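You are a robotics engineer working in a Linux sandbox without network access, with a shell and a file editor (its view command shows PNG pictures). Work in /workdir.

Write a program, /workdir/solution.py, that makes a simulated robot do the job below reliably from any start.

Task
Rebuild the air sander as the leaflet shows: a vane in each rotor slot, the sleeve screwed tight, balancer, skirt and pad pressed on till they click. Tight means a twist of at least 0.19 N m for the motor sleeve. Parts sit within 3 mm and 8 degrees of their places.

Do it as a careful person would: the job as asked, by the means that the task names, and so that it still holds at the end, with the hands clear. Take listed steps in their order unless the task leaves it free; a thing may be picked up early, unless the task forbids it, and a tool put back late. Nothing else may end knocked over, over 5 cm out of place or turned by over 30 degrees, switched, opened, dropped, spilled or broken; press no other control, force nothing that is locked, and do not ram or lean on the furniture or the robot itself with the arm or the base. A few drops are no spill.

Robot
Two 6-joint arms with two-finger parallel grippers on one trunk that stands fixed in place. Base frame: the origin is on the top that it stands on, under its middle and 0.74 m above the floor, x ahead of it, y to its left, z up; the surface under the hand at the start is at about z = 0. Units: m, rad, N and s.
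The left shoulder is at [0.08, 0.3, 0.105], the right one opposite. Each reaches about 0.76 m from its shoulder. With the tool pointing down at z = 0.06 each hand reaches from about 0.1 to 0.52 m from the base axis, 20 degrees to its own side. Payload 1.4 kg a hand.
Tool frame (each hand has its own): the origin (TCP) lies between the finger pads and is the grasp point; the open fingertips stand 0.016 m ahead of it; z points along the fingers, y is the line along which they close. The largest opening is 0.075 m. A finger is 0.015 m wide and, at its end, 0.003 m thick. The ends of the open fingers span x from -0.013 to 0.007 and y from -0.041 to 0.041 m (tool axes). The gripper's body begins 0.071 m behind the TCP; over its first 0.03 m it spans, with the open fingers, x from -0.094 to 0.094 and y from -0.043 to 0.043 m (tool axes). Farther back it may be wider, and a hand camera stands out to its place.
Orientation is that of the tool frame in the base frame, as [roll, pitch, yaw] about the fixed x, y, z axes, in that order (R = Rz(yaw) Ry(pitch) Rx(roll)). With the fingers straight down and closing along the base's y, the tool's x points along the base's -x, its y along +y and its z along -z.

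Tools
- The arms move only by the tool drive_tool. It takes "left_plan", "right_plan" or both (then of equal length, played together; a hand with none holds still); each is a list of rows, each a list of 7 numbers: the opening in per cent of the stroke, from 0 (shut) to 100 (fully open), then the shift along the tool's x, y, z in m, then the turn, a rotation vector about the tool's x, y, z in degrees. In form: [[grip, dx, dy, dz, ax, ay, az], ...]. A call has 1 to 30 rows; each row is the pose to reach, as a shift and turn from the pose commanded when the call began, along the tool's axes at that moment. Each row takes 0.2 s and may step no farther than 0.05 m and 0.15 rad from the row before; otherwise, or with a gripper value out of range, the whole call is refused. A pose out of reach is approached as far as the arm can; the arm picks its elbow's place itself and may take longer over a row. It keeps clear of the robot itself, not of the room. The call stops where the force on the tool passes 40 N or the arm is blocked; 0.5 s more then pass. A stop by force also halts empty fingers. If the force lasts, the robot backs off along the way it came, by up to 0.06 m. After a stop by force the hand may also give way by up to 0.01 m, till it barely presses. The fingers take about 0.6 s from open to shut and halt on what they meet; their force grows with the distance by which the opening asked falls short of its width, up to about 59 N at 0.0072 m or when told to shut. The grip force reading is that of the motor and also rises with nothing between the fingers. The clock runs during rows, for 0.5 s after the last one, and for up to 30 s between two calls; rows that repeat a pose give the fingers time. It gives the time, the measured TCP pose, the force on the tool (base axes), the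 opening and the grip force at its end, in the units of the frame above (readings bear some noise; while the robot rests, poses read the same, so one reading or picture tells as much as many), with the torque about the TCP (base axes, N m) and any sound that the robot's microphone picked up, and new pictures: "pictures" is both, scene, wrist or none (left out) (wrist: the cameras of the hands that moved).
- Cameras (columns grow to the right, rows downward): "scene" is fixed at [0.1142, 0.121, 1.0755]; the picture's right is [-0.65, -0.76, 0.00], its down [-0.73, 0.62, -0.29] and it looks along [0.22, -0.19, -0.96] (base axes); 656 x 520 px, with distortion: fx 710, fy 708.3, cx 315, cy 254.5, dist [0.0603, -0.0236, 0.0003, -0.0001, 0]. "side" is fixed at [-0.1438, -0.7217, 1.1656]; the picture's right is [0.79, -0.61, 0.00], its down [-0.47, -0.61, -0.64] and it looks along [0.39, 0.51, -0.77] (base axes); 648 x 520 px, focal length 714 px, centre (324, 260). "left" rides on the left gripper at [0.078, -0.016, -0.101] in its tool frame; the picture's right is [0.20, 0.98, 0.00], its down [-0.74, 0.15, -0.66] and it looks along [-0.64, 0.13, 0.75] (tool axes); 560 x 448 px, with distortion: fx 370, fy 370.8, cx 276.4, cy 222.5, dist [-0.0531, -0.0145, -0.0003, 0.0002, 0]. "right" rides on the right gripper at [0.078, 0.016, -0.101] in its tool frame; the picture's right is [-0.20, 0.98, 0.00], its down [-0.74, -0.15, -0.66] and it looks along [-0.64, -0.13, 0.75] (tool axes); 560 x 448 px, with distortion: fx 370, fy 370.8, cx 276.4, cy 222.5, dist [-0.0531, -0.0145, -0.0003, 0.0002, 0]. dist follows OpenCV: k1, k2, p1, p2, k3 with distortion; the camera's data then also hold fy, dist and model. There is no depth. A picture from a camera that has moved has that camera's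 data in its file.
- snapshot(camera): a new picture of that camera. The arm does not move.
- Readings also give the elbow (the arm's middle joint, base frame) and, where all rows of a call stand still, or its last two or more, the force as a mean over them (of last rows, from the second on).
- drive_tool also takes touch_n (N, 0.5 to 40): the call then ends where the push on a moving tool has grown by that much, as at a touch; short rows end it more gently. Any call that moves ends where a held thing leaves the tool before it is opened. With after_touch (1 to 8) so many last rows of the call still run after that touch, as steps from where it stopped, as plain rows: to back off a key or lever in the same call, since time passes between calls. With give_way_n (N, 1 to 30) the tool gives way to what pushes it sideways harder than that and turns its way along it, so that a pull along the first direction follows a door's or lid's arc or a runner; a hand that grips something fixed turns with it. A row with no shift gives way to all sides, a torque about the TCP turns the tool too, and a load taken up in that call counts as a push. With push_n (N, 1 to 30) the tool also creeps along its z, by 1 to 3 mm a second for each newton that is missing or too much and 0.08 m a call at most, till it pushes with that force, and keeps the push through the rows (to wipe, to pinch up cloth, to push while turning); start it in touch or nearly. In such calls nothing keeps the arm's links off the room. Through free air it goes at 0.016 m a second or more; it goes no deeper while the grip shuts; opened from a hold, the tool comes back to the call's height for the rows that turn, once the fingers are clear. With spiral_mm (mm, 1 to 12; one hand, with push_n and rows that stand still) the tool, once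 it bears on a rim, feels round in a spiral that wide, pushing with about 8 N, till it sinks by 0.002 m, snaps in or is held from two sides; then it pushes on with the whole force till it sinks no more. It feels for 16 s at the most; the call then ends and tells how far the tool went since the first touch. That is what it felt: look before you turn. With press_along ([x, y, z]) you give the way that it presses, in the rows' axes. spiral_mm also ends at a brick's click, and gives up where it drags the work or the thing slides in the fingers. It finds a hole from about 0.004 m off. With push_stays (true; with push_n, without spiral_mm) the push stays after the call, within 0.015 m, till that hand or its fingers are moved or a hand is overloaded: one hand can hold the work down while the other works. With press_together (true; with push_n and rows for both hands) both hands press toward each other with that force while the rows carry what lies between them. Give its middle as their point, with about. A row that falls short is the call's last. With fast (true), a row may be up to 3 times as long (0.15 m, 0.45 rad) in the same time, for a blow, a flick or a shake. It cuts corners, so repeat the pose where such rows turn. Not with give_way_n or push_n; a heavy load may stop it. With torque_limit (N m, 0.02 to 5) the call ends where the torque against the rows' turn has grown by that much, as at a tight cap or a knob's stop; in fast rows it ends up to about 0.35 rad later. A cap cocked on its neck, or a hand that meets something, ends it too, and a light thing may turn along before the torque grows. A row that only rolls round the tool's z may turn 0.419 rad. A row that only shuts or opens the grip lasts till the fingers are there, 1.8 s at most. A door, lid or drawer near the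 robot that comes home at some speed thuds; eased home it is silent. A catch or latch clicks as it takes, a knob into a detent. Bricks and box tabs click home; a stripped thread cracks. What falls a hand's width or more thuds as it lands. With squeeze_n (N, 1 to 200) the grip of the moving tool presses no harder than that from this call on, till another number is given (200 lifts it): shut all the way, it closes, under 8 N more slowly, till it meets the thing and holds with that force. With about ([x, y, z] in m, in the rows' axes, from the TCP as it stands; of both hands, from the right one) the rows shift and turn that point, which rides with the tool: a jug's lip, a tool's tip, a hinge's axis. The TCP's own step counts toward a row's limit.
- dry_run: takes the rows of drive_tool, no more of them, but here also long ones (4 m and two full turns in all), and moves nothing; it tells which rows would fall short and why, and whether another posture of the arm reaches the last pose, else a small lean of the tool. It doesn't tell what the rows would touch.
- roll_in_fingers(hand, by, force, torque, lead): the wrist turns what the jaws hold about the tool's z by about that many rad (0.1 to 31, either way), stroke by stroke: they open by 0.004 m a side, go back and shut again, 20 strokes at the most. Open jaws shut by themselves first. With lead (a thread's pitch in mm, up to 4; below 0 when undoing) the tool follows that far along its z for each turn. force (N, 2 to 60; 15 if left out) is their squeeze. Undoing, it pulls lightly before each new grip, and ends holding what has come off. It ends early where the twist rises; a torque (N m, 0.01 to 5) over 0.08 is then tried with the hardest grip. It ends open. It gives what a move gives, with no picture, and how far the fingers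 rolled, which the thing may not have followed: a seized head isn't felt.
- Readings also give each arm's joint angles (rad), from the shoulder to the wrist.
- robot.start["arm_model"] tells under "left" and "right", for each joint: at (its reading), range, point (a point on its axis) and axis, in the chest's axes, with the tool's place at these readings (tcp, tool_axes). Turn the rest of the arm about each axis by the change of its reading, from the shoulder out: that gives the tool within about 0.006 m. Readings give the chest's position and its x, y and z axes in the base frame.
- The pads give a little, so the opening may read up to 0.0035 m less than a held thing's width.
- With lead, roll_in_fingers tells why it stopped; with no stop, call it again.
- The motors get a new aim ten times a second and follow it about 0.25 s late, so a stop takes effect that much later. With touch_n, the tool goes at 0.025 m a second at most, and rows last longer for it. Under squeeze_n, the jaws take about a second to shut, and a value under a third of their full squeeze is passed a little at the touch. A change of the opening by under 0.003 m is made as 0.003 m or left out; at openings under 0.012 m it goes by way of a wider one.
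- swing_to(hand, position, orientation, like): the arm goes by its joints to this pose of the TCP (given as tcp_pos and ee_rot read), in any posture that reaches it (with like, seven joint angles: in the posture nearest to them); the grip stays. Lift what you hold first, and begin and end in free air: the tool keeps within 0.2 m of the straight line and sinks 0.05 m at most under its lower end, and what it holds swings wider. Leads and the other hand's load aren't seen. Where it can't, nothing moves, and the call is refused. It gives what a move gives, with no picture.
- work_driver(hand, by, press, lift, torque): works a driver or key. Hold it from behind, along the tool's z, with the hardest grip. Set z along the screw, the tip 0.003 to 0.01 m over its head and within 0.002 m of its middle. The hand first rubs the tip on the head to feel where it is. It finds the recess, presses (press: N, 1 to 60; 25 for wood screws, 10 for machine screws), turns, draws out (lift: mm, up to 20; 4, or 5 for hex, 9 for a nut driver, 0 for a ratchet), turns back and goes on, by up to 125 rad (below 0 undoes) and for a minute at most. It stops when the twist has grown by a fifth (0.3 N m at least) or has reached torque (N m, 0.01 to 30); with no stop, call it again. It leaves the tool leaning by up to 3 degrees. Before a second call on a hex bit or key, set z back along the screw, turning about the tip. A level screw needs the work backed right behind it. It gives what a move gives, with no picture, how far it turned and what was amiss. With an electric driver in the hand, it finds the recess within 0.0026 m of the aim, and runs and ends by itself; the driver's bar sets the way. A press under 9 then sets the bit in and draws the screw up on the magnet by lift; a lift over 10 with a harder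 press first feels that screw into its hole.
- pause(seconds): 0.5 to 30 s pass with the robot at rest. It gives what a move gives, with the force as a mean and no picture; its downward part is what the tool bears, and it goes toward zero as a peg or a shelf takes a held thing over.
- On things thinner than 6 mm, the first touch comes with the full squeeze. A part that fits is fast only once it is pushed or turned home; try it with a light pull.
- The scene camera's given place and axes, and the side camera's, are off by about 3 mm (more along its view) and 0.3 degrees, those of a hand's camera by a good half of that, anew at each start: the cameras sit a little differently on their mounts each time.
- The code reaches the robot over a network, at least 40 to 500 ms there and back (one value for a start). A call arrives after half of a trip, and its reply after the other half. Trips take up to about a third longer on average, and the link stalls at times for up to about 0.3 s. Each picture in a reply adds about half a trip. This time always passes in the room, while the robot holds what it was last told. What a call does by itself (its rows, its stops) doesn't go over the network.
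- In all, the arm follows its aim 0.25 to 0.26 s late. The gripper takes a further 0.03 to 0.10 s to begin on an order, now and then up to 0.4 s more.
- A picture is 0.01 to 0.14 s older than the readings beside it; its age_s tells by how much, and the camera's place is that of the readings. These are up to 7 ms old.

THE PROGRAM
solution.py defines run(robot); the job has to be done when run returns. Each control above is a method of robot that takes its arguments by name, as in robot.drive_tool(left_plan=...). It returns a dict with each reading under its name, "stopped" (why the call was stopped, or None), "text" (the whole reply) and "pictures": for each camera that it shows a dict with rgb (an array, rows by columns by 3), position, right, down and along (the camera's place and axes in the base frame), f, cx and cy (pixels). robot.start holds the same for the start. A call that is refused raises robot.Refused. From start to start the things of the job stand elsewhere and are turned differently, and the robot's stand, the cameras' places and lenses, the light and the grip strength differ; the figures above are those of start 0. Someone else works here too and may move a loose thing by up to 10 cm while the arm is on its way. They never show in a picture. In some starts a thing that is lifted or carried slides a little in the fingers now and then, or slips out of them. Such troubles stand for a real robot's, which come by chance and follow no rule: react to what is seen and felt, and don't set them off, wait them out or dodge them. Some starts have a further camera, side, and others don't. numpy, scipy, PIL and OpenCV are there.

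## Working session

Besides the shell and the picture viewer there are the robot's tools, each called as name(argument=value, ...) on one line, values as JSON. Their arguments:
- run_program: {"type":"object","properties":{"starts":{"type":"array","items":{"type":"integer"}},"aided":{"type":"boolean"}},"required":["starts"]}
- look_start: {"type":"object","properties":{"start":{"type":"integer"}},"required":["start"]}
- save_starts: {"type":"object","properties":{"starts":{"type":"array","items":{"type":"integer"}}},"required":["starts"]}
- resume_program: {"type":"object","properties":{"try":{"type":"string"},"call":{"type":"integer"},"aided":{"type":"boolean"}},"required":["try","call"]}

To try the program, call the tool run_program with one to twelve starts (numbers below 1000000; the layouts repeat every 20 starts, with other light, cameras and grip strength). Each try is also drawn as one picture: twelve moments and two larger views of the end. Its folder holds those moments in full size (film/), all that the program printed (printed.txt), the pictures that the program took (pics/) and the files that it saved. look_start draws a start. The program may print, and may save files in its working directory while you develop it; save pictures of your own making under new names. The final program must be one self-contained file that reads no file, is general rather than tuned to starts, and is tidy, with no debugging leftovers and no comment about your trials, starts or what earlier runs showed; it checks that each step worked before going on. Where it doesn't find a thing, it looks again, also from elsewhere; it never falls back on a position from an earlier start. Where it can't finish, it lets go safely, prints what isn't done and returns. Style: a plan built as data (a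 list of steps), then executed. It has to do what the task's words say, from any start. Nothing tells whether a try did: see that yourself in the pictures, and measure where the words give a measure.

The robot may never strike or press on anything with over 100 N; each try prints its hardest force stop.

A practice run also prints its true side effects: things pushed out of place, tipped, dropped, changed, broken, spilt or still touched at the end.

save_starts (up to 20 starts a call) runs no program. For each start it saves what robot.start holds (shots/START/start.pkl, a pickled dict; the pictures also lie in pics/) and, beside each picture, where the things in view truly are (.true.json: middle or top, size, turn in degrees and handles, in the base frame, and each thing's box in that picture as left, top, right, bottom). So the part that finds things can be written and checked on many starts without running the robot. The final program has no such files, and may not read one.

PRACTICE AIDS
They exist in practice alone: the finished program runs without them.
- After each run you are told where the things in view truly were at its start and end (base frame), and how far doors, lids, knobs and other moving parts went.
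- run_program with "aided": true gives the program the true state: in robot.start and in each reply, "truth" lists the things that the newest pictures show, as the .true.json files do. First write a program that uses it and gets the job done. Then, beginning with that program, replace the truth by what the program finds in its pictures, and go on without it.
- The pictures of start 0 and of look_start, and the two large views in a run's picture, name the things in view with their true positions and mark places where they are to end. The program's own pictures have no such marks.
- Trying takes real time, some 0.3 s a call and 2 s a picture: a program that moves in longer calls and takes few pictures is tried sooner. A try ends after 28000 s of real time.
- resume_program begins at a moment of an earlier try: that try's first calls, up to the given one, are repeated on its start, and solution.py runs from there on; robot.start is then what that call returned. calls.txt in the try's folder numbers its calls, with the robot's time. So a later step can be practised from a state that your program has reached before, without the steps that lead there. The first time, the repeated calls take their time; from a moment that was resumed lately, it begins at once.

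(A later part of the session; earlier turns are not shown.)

```bash
cd /workdir; ls; ls src dev; wc -l src/*.py; cat dev/mk; cat dev/y1.py
```

```text
__pycache__
dev
pics
runs
shots
solution.py
src
start0
v
dev:
a1.py
a2.py
a3.py
a4.py
a5.py
a6.py
a7.py
a8.py
a9.py
b1.py
b2.py
c19.pkl
cachev.py
cal.pkl
d1.py
d2.py
d3.py
d4.py
d5.py
d6.py
d7.py
d8.py
dbg.py
det.py
dv.py
dw.py
e1.py
e2.py
e3.py
e4.py
e5.py
e6.py
ed.py
geo.py
kin.py
mk
mont.py
o1.txt
o2.txt
o3.txt
o4.txt
off.py
ov.py
p1.py
p2.py
rows20.pkl
rows26.pkl
rows29.pkl
rows38.pkl
steps.pkl
t.py
t2.py
t3.py
vis.py
why.py
x1.py
x10.py
x11.py
x2.py
x3.py
x4.py
x5.py
x6.py
x7.py
x8.py
x9.py
xlib.py
y1.py

src:
a_base.py
b_vis.py
c_models.py
d_chain.py
e_arm.py
f_cell.py
g_find.py
h_hand.py
i_build.py
j_run.py
   89 src/a_base.py
  339 src/b_vis.py
  106 src/c_models.py
   66 src/d_chain.py
  191 src/e_arm.py
  200 src/f_cell.py
  211 src/g_find.py
  224 src/h_hand.py
  289 src/i_build.py
   27 src/j_run.py
 1742 total
#!/bin/bash
# mk script.py [run start call]
cd /workdir; cat src/[a-z]_*.py dev/dbg.py > solution.py
if [ -n "$2" ]; then python3 - "$@" >> solution.py <<'F'
import sys,pickle,base64,glob
_,_,r,s,c=sys.argv; d=glob.glob(f'/workdir/runs/{int(r):03d}_start{s}*')[0]
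st=pickle.load(open(d+'/more.pkl','rb'))['states'][int(c)]
print('RESUME=pickle.loads(base64.b64decode(%r))'%base64.b64encode(pickle.dumps(st)))
F
else echo "RESUME=None" >> solution.py; fi
cat dev/$1 >> solution.py; python3 -m py_compile solution.py
STOP=99
def run(robot):
    b=Builder(proxied(robot)); first=0; failure=None
    try:
        if RESUME: dbg.restore(b,RESUME); first=RESUME['cell']['step']
        else: failure=b.attempt(b.set_up,tries=2)
        for i in range(first,min(STOP,len(PLAN))):
            if failure: break
            dbg.step=i; dbg.mark(b,'STEP %d %s'%(i,PLAN[i].kind))
            failure=b.attempt(getattr(b,PLAN[i].action),PLAN[i],tries=4)
        print('failure',failure,'at',getattr(dbg,'step',None)); dbg.step=getattr(dbg,'step',0)+(not failure); dbg.mark(b,'END')
        b.attempt(b.clear_hands,tries=2)
    except Exception:
        import traceback; dbg.say('CRASH',traceback.format_exc()); print(traceback.format_exc()[-400:])
    finally: dbg.dump(); print('real %.0f'%(time.time()-dbg.t0))
```

```bash
cd /workdir; cat src/a_base.py src/b_vis.py src/c_models.py
```

```text
import copy
import functools
import itertools
from collections import namedtuple

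import cv2
import numpy as np
from scipy.spatial import ConvexHull
from scipy.spatial.transform import Rotation

MM = 0.001
DEG = np.pi / 180
UP = np.array([0.0, 0.0, 1.0])
HANDS = ("left", "right")


# ---------------------------------------------------------------- poses

def rot(vector):
    return cv2.Rodrigues(np.array(vector, float))[0]


def rotvec(R):
    return Rotation.from_matrix(R).as_rotvec()


def unit(v):
    return np.asarray(v, float) / max(np.linalg.norm(v), 1e-12)


def pose(R, p=(0, 0, 0)):
    T = np.eye(4)
    T[:3, :3], T[:3, 3] = R, p
    return T


def shift(x=0.0, y=0.0, z=0.0):
    return pose(np.eye(3), [x, y, z])


def turn(x=0.0, y=0.0, z=0.0):
    return pose(rot([x, y, z]))


def inv(T):
    return pose(T[:3, :3].T, -T[:3, :3].T @ T[:3, 3])


def apply(T, points):
    return np.asarray(points) @ T[:3, :3].T + T[:3, 3]


def moved(T, twist, about):
    """The pose shifted by twist[:3] and turned by twist[3:] about a point."""
    R = rot(twist[3:])
    return pose(R, about + twist[:3] - R @ about) @ T


def twist_to(goal, T, about):
    """The twist that moved() needs to bring T to the goal."""
    D = goal @ inv(T)
    return np.r_[apply(D, about) - about, rotvec(D[:3, :3])]


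def skew(v):
    return np.cross(np.eye(3), v)


def wrap(angle, period=2 * np.pi):
    return (angle + period / 2) % period - period / 2


def tilt(T):
    return np.arccos(np.clip(T[2, 2], -1, 1))


def yaw(T):
    return np.arctan2(T[1, 0] - T[0, 1], T[0, 0] + T[1, 1])


def toward(heading):
    return np.array([np.cos(heading), np.sin(heading), 0.0])


def tool_axes(heading, lean=0.0, roll=0.0):
    """The fingers down, then leaning toward the heading, then rolled about themselves."""
    return rot([0, 0, heading]) @ rot([0, -lean, 0]) @ np.diag([-1.0, 1, -1]) @ rot([0, 0, roll])


# ---------------------------------------------------------------- solids

class Lathe:
    """A turned solid. The profile runs anticlockwise through (radius, height, mark) in mm.

    The mark says when a ring shows in a picture: "c" also as a crease, "-" never, else as an outline."""

    def __init__(self, profile, place=np.eye(4), step=2.0):
        self.place, self.back = place, inv(place)
        self.rz = np.array([p[:2] for p in profile], float) * MM
        marks = [p[2] if len(p) > 2 else "o" for p in profile]
        self.run = np.roll(self.rz, -1, 0) - self.rz
        length = np.linalg.norm(self.run, axis=1)
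        self.normal = np.c_[self.run[:, 1], -self.run[:, 0]] / length[:, None]
        self.real = self.rz[:, 0] + np.roll(self.rz[:, 0], -1) > 0
        self.middle = apply(place, [0, 0, (self.rz[:, 1].max() + self.rz[:, 1].min()) / 2])
        self.reach = np.hypot(self.rz[:, 0].max(), np.ptp(self.rz[:, 1]) / 2)
        ring, angle, wall, share = [], [], [], []
        for i, mark in enumerate(marks):
            if self.rz[i, 0] > 0:
                n = int(np.clip(round(6.28 * self.rz[i, 0] / MM / step / 8), 2, 9)) * 8
                ring += [i] * n
                angle += list(np.arange(n) * 2 * np.pi / n)
            if self.real[i] and self.normal[i, 0] > 0.2 and length[i] > 1.9 * MM and mark != "-":
                n = max(1, round(length[i] / MM / step))
                wall += [i] * n
                share += list((np.arange(n) + 0.5) / n)
        ring, c, s = np.array(ring), np.cos(angle), np.sin(angle)
        points = np.c_[self.rz[ring, 0] * c, self.rz[ring, 0] * s, self.rz[ring, 1]]
        faces = [np.c_[n[:, 0] * c, n[:, 0] * s, n[:, 1]] for n in (self.normal[ring - 1], self.normal[ring])]
        marks = np.array(marks)[ring]
        self.cloud = apply(place, points)
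        self.rows = np.stack([points, np.c_[-s, c, 0 * c]] + faces, 1)[marks != "-"]
        self.creases = marks[marks != "-"] == "c"
        self.wall, self.share = np.array(wall * 2, int), np.array(share * 2)
        self.side = np.repeat([1.0, -1.0], len(wall))

    def edges(self, eye):
        """The points, tangents and outward normals (0 on a crease) of the edges that face the eye."""
        e = apply(self.back, eye)
        rims = facing(self.rows, self.creases, e)
        r, z = (self.rz[self.wall] + self.run[self.wall] * self.share[:, None]).T
        nr, nz = self.normal[self.wall].T
        cosine = (r - nz * (e[2] - z) / nr) / max(np.hypot(e[0], e[1]), 1e-6)
        angle = np.arctan2(e[1], e[0]) + self.side * np.arccos(np.clip(cosine, -1, 1))
        c, s = np.cos(angle), np.sin(angle)
        walls = np.stack([np.c_[r * c, r * s, z], np.c_[-nz * c, -nz * s, nr], np.c_[nr * c, nr * s, nz]], 1)
        rows = np.r_[rims, walls[np.abs(cosine) < 1]] @ self.place[:3, :3].T
        rows[:, 0] += self.place[:3, 3]
        return rows

    def hides(self, points, eye):
        p, e = apply(self.back, points), apply(self.back, eye)
        d = (e - p) / np.linalg.norm(e - p, axis=1)[:, None]
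        (nr, nz), start, run = self.normal[self.real].T, self.rz[self.real], self.run[self.real]
        h = nr * start[:, 0] + nz * start[:, 1] - nz * p[:, 2:]
        g = -nz * d[:, 2:]
        a = nr ** 2 * (d[:, :2] ** 2).sum(1)[:, None] - g * g
        b = nr ** 2 * (d[:, :2] * p[:, :2]).sum(1)[:, None] - g * h
        disc = b * b - a * (nr ** 2 * (p[:, :2] ** 2).sum(1)[:, None] - h * h)
        hit = np.zeros(len(p), bool)
        for sign in (1, -1):
            s = (-b + sign * np.sqrt(np.maximum(disc, 0))) / np.where(np.abs(a) < 1e-12, 1e-12, a)
            r = np.hypot(p[:, :1] + s * d[:, :1], p[:, 1:2] + s * d[:, 1:2]) - start[:, 0]
            z = p[:, 2:] + s * d[:, 2:] - start[:, 1]
            along = (r * run[:, 0] + z * run[:, 1]) / (run ** 2).sum(1)
            on_face = (along >= 0) & (along <= 1) & (np.abs(r * nr + z * nz) < 1e-5)
            hit |= ((disc > -1e-14) & (s > 0.8 * MM) & on_face).any(1)
        return hit

    def distance(self, points):
        p = apply(self.back, points)
        start, run = self.rz[self.real], self.run[self.real]
        r, z = np.hypot(p[:, :1], p[:, 1:2]) - start[:, 0], p[:, 2:] - start[:, 1]
        along = np.clip((r * run[:, 0] + z * run[:, 1]) / (run ** 2).sum(1), 0, 1)
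        crossing = ((z > 0) != (z > run[:, 1])) & ((z * run[:, 0] - r * run[:, 1]) * run[:, 1] > 0)
        return np.hypot(r - along * run[:, 0], z - along * run[:, 1]).min(1) * (1 - 2 * (crossing.sum(1) % 2))


class Block:
    """A convex solid with the given corners in mm. use(a, b) picks the edges that show in pictures."""

    def __init__(self, corners, step=4.0, creases=False, grown=0.0, use=lambda a, b: True):
        corners = np.array(corners, float)
        hull = ConvexHull(corners * MM)
        self.planes = np.unique(hull.equations.round(7), axis=0) - [0, 0, 0, grown * MM]
        self.middle = (corners.max(0) + corners.min(0)) / 2 * MM
        self.reach = np.linalg.norm(corners * MM - self.middle, axis=1).max() + grown * MM
        self.creases, rows, cloud = creases, [], list(corners * MM)
        for i, (face, others) in enumerate(zip(hull.simplices, hull.neighbors)):
            for k, j in enumerate(others):
                a, b = corners[np.sort(np.delete(face, k))]
                f, g = hull.equations[[i, j], :3]
                if i < j and f @ g < 0.99:
                    n = max(1, int(np.linalg.norm(b - a) / step))
                    points = (a + (b - a) * (np.arange(n)[:, None] + 1) / (n + 1)) * MM
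                    cloud += list(points)
                    rows += [(p, unit(b - a), f, g) for p in points] if use(a, b) else []
        self.rows, self.cloud = np.array(rows).reshape(-1, 4, 3), np.array(cloud)

    def edges(self, eye):
        return facing(self.rows, self.creases, eye)

    def hides(self, points, eye):
        far = np.linalg.norm(eye - points, axis=1)
        rate = (eye - points) / far[:, None] @ self.planes[:, :3].T
        s = -(points @ self.planes[:, :3].T + self.planes[:, 3]) / np.where(np.abs(rate) < 1e-9, 1e-9, rate)
        enter = np.maximum(np.where(rate < 0, s, -9).max(1), 0)
        return np.minimum(np.where(rate >= 0, s, 9).min(1), far) - enter > 0.3 * MM

    def distance(self, points):
        return (points @ self.planes[:, :3].T + self.planes[:, 3]).max(1)


def unseen(a, b):
    return False


def box(x0, x1, y0, y1, z0, z1, **options):
    return Block([(x, y, z) for x in (x0, x1) for y in (y0, y1) for z in (z0, z1)], **options)


def facing(rows, creases, eye):
    """Of edge points (place, tangent and the normals of both faces), those that the eye sees as an edge."""
    p, t, f, g = rows.transpose(1, 0, 2)
    a, b = ((eye - p) * f).sum(1) > 0, ((eye - p) * g).sum(1) > 0
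    return np.stack([p, t, (f + g) * (a != b)[:, None]], 1)[(a != b) | (a & b & creases)]


def hidden(points, eye, bodies):
    """Which points the bodies, each a list of solids with its pose, hide from the eye."""
    out = np.zeros(len(points), bool)
    for solids, T in bodies:
        back = inv(T)
        p, e = apply(back, points), apply(back, eye)
        d = (p - e) / np.linalg.norm(p - e, axis=1)[:, None]
        for solid in solids:
            to = solid.middle - e
            near = ~out & (to @ to - (d @ to) ** 2 < solid.reach ** 2)
            if near.any():
                out[near] = solid.hides(p[near], e)
    return out


def clearance(solids, T, bodies, enough=0.02):
    """The least distance between the solids at a pose and the bodies, as far as it is under enough."""
    middles, reaches = np.array([s.middle for s in solids]), np.array([s.reach for s in solids])
    for others, P in bodies:
        there = inv(P) @ T
        back, places = inv(there), apply(there, middles)
        for other in others:
            if (np.linalg.norm(places - other.middle, axis=1) - reaches).min() - other.reach < enough:
                for i in np.flatnonzero(other.distance(places) - reaches < enough):
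                    enough = min(enough, other.distance(apply(there, solids[i].cloud)).min(),
                                 solids[i].distance(apply(back, other.cloud)).min())
    return enough


# ---------------------------------------------------------------- pictures

class View:
    """A picture with its camera's lens and pose, and the bodies that stood in the way when it was taken."""

    def __init__(self, picture):
        self.rgb = picture["rgb"]
        self.smooth = cv2.GaussianBlur(self.rgb.astype(np.float32), (0, 0), 0.7)
        u, _, v = np.linalg.svd(np.c_[picture["right"], picture["down"], picture["along"]])
        self.T = pose(u @ v, picture["position"])
        self.f = np.array([picture["f"], picture.get("fy", picture["f"])])
        self.c = np.array([picture["cx"], picture["cy"]])
        self.dist = np.array(picture.get("dist", np.zeros(5)), float)
        self.screens, self.maps = [], {}

    @property
    def eye(self):
        return self.T[:3, 3]

    def red(self):
        """The same picture with nothing but its red things in it, as bright in shadow as in light."""
        view, redness = copy.copy(self), self.smooth @ np.float32([1, -2, 1])
        peak = cv2.blur(cv2.dilate(cv2.blur(redness, (3, 3)), np.ones((15, 15))), (7, 7))
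        view.smooth, view.maps = np.dstack([redness * 50 / np.maximum(peak, 28)] * 3), {}
        return view

    def project(self, points):
        X = (np.asarray(points) - self.eye) @ self.T[:3, :3]
        xy = X[..., :2] / np.maximum(X[..., 2:], 1e-3)
        x, y = xy[..., 0], xy[..., 1]
        k1, k2, p1, p2, k3 = self.dist
        r2 = np.minimum(x * x + y * y, 1.5)
        bend = np.stack([2 * p1 * x * y + p2 * (r2 + 2 * x * x), p1 * (r2 + 2 * y * y) + 2 * p2 * x * y], -1)
        return (xy * (1 + r2 * (k1 + r2 * (k2 + r2 * k3)))[..., None] + bend) * self.f + self.c

    def inside(self, uv, border=3):
        return ((uv > border) & (uv < np.array(self.rgb.shape[1::-1]) - 1 - border)).all(-1)

    def rays(self, uv):
        lens = np.array([[self.f[0], 0, self.c[0]], [0, self.f[1], self.c[1]], [0, 0, 1]])
        xy = cv2.undistortPoints(np.array(uv, float).reshape(-1, 1, 2), lens, self.dist)[:, 0]
        return np.c_[xy, np.ones(len(xy))] @ self.T[:3, :3].T

    def on_level(self, uv, z):
        d = self.rays(uv)
        return self.eye + d * ((z - self.eye[2]) / np.minimum(d[:, 2], -1e-6))[:, None]

    def sample(self, uv, image=None):
        uv = np.asarray(uv, np.float32)
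        image = self.smooth if image is None else image
        return cv2.remap(image, uv[..., 0], uv[..., 1], cv2.INTER_LINEAR, borderMode=cv2.BORDER_REPLICATE)

    def outline(self, solids, T, others=()):
        """The edge points of a body that show: places, pixels and normals in the picture (outward, on an outline)."""
        eye = apply(inv(T), self.eye)
        rows = np.concatenate([s.edges(eye) for s in solids]) @ T[:3, :3].T
        rows[:, 0] += T[:3, 3]
        rows = rows[self.inside(self.project(rows[:, 0]))]
        p, t, out = rows[~hidden(rows[:, 0], self.eye, [(solids, T), *others, *self.screens])].transpose(1, 0, 2)
        uv = self.project(p)
        along = self.project(p + t * 1e-4) - uv
        normal = np.c_[along[:, 1], -along[:, 0]] / np.maximum(np.linalg.norm(along, axis=1), 1e-9)[:, None]
        outward = ((self.project(p + out * 1e-4) - uv) * normal).sum(1)
        return p, uv, normal * np.where(outward < 0, -1, 1)[:, None]

    def silhouette(self, points):
        """The pixels within the hull of some points."""
        corners = cv2.convexHull(self.project(points).clip(-2000, 2000).round().astype(np.int32))
        return cv2.fillConvexPoly(np.zeros(self.rgb.shape[:2], np.uint8), corners, 1)

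    def slopes(self, p, uv, about):
        """How the pixels of points move for a shift and for a turn about a point."""
        grad = np.stack([self.project(p + d) - uv for d in np.eye(3) * 1e-5], -1) * 1e5
        return np.concatenate([grad, np.cross((p - about)[:, None], grad)], -1)

    def match(self, uv, normal, spread):
        """For each edge point, the offset to the likeliest edge in the picture and that edge's strength."""
        reach = int(2.5 * spread + 2.5)
        offsets = np.arange(-reach, reach + 0.1, 0.5)
        line = uv[:, None] + normal[:, None] * offsets[None, :, None]
        along = np.c_[-normal[:, 1], normal[:, 0]][:, None] * 1.3
        colour = (self.sample(line - along) + self.sample(line) + self.sample(line + along)) / 3
        g = np.linalg.norm(colour[:, 2:] - colour[:, :-2], axis=2)
        left, mid, right = g[:, :-2], g[:, 1:-1], g[:, 2:]
        strength = edge_strength(mid)
        score = strength * ((mid >= left) & (mid > right)) * np.exp(-0.5 * (offsets[2:-2] / (1.3 * spread)) ** 2)
        i, k = np.arange(len(uv)), score.argmax(1)
        a, b, c = left[i, k], mid[i, k], right[i, k]
        offset = offsets[2:-2][k] + 0.25 * (a - c) / np.minimum(a - 2 * b + c, -1e-6)
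        return np.where(score[i, k] > 0, offset, 0), strength[i, k] * (score[i, k] > 0)

    def edge_maps(self, blur):
        """How near each pixel lies to a strong edge, for eight directions of the edge's normal."""
        if not self.maps:
            gx, gy = [cv2.Sobel(self.smooth, -1, *d, scale=0.125) for d in ((1, 0), (0, 1))]
            xx, yy, xy = [cv2.transform(a, np.ones((1, 3))) for a in (gx * gx, gy * gy, gx * gy)]
            g, angle = np.sqrt(xx + yy), 0.5 * np.arctan2(2 * xy, xx - yy)
            v, u = np.indices(g.shape, dtype=np.float32)
            sides = [cv2.remap(g, u + s * np.cos(angle), v + s * np.sin(angle), cv2.INTER_LINEAR) for s in (-1, 1)]
            thin = edge_strength(g) * (g >= sides[0]) * (g > sides[1]) * (g > 5)
            self.maps[0] = [thin * np.maximum(0, 1 - (wrap(angle - k * np.pi / 8, np.pi) / 0.5) ** 2) for k in range(8)]
        if blur not in self.maps:
            spread = [cv2.GaussianBlur(m, (0, 0), blur) for m in self.maps[0]]
            self.maps[blur] = (np.minimum(np.array(spread) * 2.5 * blur, 0.8) * 255).astype(np.uint8)
        return self.maps[blur]


def edge_strength(step):
    return np.minimum(step ** 2 / (step ** 2 + 10.0 ** 2) * np.sqrt(np.sqrt(step + 10)) / 2.7, 1)


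def spread_of(shifts, turns, R=np.eye(3)):
    """The covariance of a pose with these standard deviations along and about the axes R."""
    axes = np.kron(np.eye(2), R)
    return axes @ np.diag(np.r_[np.broadcast_to(shifts, 3), np.broadcast_to(turns, 3)] ** 2) @ axes.T


def search(views, solids, T, prior, about, others, count):
    """Poses within the prior at which many of a body's edges lie on edges in the pictures, the best first."""
    root, seen = np.linalg.cholesky(prior), []
    for view in views:
        p, uv, normal = view.outline(solids, T, others)
        keep = np.linspace(0, len(p) - 1, min(len(p), 150)).astype(int)
        if len(p):
            p, uv, normal = p[keep], uv[keep], normal[keep]
            sector = np.rint(np.arctan2(normal[:, 1], normal[:, 0]) * 8 / np.pi).astype(int) % 8
            seen.append((view, uv, sector, view.slopes(p, uv, about) @ root, normal))
    if not seen:
        return []
    across = np.concatenate([np.einsum("ni,nij->nj", normal, J) for *_, J, normal in seen])
    gains, axes = np.linalg.eigh(across.T @ across / len(across))
    pixels = np.sqrt(np.maximum(gains, 1e-9))
    random = np.random.default_rng(0)
    samples = np.r_[np.zeros((1, 6)), random.normal(size=(3000, 6)) * 1.3]
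    blurs = [b for b in (6, 3) if b < pixels.max() * 0.8] + [1.5, 1.5]
    for blur in blurs:
        score = 0
        for view, uv, sector, J, _ in seen:
            maps = view.edge_maps(blur)
            u, v = [np.clip(uv[:, i] + 0.5 + (samples @ axes.T) @ J[:, i].T, 0, maps.shape[2 - i] - 1).astype(int) for i in (0, 1)]
            score = score + maps[sector, v, u].sum(1, dtype=int) / (255 * len(across))
        score, best = score - 0.004 * (samples ** 2).sum(1), []
        while len(best) < 12 and score.max() > -1:
            best.append(samples[score.argmax()])
            score[np.linalg.norm((samples - best[-1]) * pixels, axis=1) < 1.2 * blur] = -2
        steps = random.normal(size=(len(best), 150, 6)) * np.minimum(0.5 * blur / pixels, 0.7)
        steps[:, 0] = 0
        samples = (np.array(best)[:, None] + steps).reshape(-1, 6)
    return [moved(T, root @ axes @ s, about) for s in best[:count]]


class Fit:
    """A body's pose in some pictures, the share of its edges that bear it out, and its covariance about a point."""

    def __init__(self, views, solids, T, prior, about, others=(), start=None, spreads=(2, 1.4, 1, 0.7)):
        info = np.linalg.inv(prior)
        self.T = T if start is None else start
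        for spread in spreads:
            off = twist_to(self.T, T, about)
            H, b, support, self.count = info.copy(), -info @ off, 0.0, 0
            for view in views:
                p, uv, normal = view.outline(solids, self.T, others)
                if len(p):
                    offset, weight = view.match(uv, normal, spread)
                    J = np.einsum("ni,nij->nj", normal, view.slopes(p, uv, about))
                    w = weight / (1 + (offset / spread) ** 2) / (1.0 + 0.25 * spread ** 2)
                    H, b = H + J.T * w @ J, b + J.T @ (w * offset)
                    support += (weight * np.exp(-0.5 * (offset / 0.8) ** 2)).sum()
                    self.count += len(p)
            self.T = moved(self.T, np.linalg.solve(H, b), about)
        self.cov, self.quality = np.linalg.inv(H), support / max(self.count, 1)
        self.score = support / (self.count + 5) - 0.003 * off @ info @ off


def locate(views, solids, T, prior, about, others=(), tries=3):
    """The best fit of a body that is thought to be at T, give or take the prior."""
    starts = search(views, solids, T, prior, about, others, tries) or [T]
    return max((Fit(views, solids, T, prior, about, others, start) for start in starts), key=lambda fit: fit.score)


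# ---------------------------------------------------------------- the hand, the work station and the parts

MOUNT = {"left": pose(rot(np.radians([-34.35, -27.92, 74.68])), [0.0775, -0.0157, -0.1012]),
         "right": pose(rot(np.radians([-29.48, -36.2, 96.83])), [0.0775, 0.0157, -0.1013])}
STROKE = 0.075


@functools.lru_cache(128)
def fingers(gap, grown=0.0):
    """The two fingers in the tool frame, for an opening in mm."""
    def section(side, z, back, inner, outer):
        return [(x, side * (gap / 2 + y), z) for x, y in ((8.4, inner), (8.4, outer), (back, inner), (back, inner + 1))]

    def lengthwise(a, b):
        return abs(a[2] - b[2]) > 5

    solids = []
    for side in (1, -1):
        tip, knee = section(side, 11.2, -4.4, -1.2, 1.65), section(side, -14.9, -26.9, -0.05, 6.25)
        waist, root = section(side, -43.4, -51.6, 1.2, 18.1), section(side, -70, -75, 2.4, 29)
        solids += [Block(tip + knee, 1.5, grown=grown, use=lambda a, b: lengthwise(a, b) or min(a[2], b[2]) > 0),
                   Block(knee + waist, 2.5, grown=grown, use=lengthwise), Block(waist + root, 8, grown=grown, use=unseen)]
    return solids


TIP, JAW_FRONT, JAW_BACK = 16.3 * MM, 8.2 * MM, -8 * MM


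@functools.lru_cache(128)
def jaws(gap, grown=0.0):
    """The room that the two fingers take up in the tool frame, for an opening in mm."""
    def section(side, z, back, outer):
        return [(x, side * (gap / 2 + y), z) for x, y in ((8.3, 0), (8.3, outer), (back, 0), (back, min(outer, 3)))]

    solids = []
    for side in (1, -1):
        tip, knee, root = section(side, 16.3, -8, 3.3), section(side, -15, -27, 7), section(side, -70, -75, 29)
        solids += [Block(tip + knee, 4, grown=grown, use=unseen), Block(knee + root, 8, grown=grown, use=unseen)]
    return solids


PALM = [box(-60, 22, -72, 72, -110, -68, step=15, use=unseen), box(-94, 12, -72, 72, -110, -62, step=15, use=unseen)]
WRIST = [box(-88, 0, -44, 44, -215, -110, step=15, use=unseen), box(0, 104, -42, 42, -150, -104, step=15, use=unseen),
         box(70, 104, -42, 42, -110, -86, step=15, use=unseen)]

BOARD_TOP, PLATE_TOP = 0.012, 0.0252
BOARD = box(-155, 165, -365, 355, 0, 12, step=7, creases=True, use=lambda a, b: min(a[2], b[2]) > 0)
PLATE = box(-65, 65, -90, 70, 14.4, 25.2)
BLOCK = box(10, 60, 130, 180, 12, 23.6, creases=True)
RACK = box(93.4, 117.5, 121.5, 318, 12, 18.4, step=6, creases=True)
SLABS = [BOARD, PLATE, BLOCK, RACK]
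ALONG_HANDLE = pose(rot([np.pi / 2, 0, 0]), [0, 0, 0.0519])
SANDER = [
    Lathe([(0, 25, "-"), (31, 25, "-"), (31, 45, "-"), (30.5, 52), (29.8, 57), (29.1, 62), (26, 66, "-"), (22, 67.5, "-"), (0, 67.5, "-")]),
    Lathe([(0, 67.5, "-"), (23.55, 67.9), (23.55, 79.4), (22.85, 80.1), (21.5, 80.1, "-"), (20.5, 79, "-"), (20.5, 74, "-"), (0, 74, "-")]),
    Lathe([(31, 25, "-"), (38, 25, "-"), (38, 48, "-"), (31, 48, "-")]),
    Lathe([(0, 20, "-"), (11.6, 20, "-"), (11.6, 40), (11.6, 66), (0, 66, "-")], ALONG_HANDLE),
    Lathe([(0, 66, "-"), (5.85, 66), (5.85, 94), (0, 94, "-")], ALONG_HANDLE),
    box(38, 70, -14, 14, 36, 49, use=unseen)]
STATION = SLABS + SANDER
RACK_PLACES = [pose(rot([0, 0, -np.pi / 2]), [0.105, 0.143 + 0.038 * k, BOARD_TOP]) for k in range(5)]
TABLE = [box(-900, 900, -1200, 1200, -50, 0, step=999, use=unseen)]
SHEET = [Block([(x + d, y, z) for x, z in ((0, 5), (160, 266)) for y in (-210, 210) for d in (0, 2)], 8)]
LEAFLET = [Block([(x, y, z) for x, z in ((-7, 0), (220, 0), (220, 272), (158, 272)) for y in (-216, 216)], 20, use=unseen)]

SLOTS = 5
SLOT_PITCH = 2 * np.pi / SLOTS


def sector(inner, outer, z0, z1, **options):
    """A slice of a disc with the given (radius, angle) corners inside and outside."""
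    return Block([(r * np.cos(a), r * np.sin(a), z) for r, a in inner + outer for z in (z0, z1)], 1.5, True, **options)


def rotor_solids():
    def shows(a, b):
        return a[2] == b[2] or abs(wrap(np.arctan2(a[1], a[0]), SLOT_PITCH)) < 0.2

    half = np.arcsin(1.95 / 14)
    lobes = [sector([(3.3, a + SLOT_PITCH / 2)], [(14, a + b) for b in np.linspace(half, SLOT_PITCH - half, 5)], 10, 30, use=shows)
             for a in np.arange(SLOTS) * SLOT_PITCH]
    return lobes + [Lathe([(0, 0, "-"), (3.3, 0), (4.1, 0.8), (4.1, 10, "-"), (5, 10, "-"), (5, 30), (5, 55.1, "c"), (4.1, 56), (0, 56, "-")])]


def balancer_solids():
    def shows(a, b):
        return abs(a[1] + b[1]) > 1

    weight = sector([], [(16.5, np.pi + a) for a in np.linspace(-1.11, 1.11, 5)], 0, 12, use=shows)
    return [Lathe([(5, 0, "-"), (10, 0), (10, 10.6, "c"), (8.6, 12), (0, 12, "-"), (0, 9, "-"), (5, 9, "-")]), weight,
            Lathe([(0, 12, "-"), (5, 12), (5, 19, "c"), (4, 20), (0, 20, "-")], shift(PIN))]


PIN = 0.002
SHAPES = {
    "rear plate": [Lathe([(0, 0, "-"), (19.8, 0), (19.8, 14.7, "c"), (16.8, 14.7, "-"), (16.8, 17, "c"), (5.3, 17), (4.5, 16.2), (4.5, 6, "-"), (0, 6, "-")])],
    "rotor": rotor_solids(),
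    "cylinder": [Lathe([(17.1, 0), (19.9, 0), (19.9, 21.8, "c"), (17.1, 21.8, "c")])],
    "vane": [box(-5, 5, -1.5, 1.5, 0, 20, step=1.0)],
    "front plate": [Lathe([(5.4, 0), (19.9, 0), (19.9, 10.6, "c"), (6.3, 10.7), (5.4, 9.8)])],
    "sleeve": [Lathe([(23.6, 0, "-"), (27.45, 0), (27.45, 48.3, "c"), (24.5, 48.3, "-"), (24.5, 54.8), (11.8, 54.8, "c"), (11.8, 52, "-"), (23.6, 52, "-")])],
    "balancer": balancer_solids(),
    "skirt": [Lathe([(24.9, 0), (28.55, 0), (28.55, 17.5, "c"), (24.9, 17.5, "c")])],
    "pad": [Lathe([(5, 0, "-"), (17.8, 0), (17.8, 11.5, "-"), (25.15, 11.5), (25.15, 21.8, "c"), (0, 21.8, "-"), (0, 8, "-"), (5, 8, "-")])]}
```

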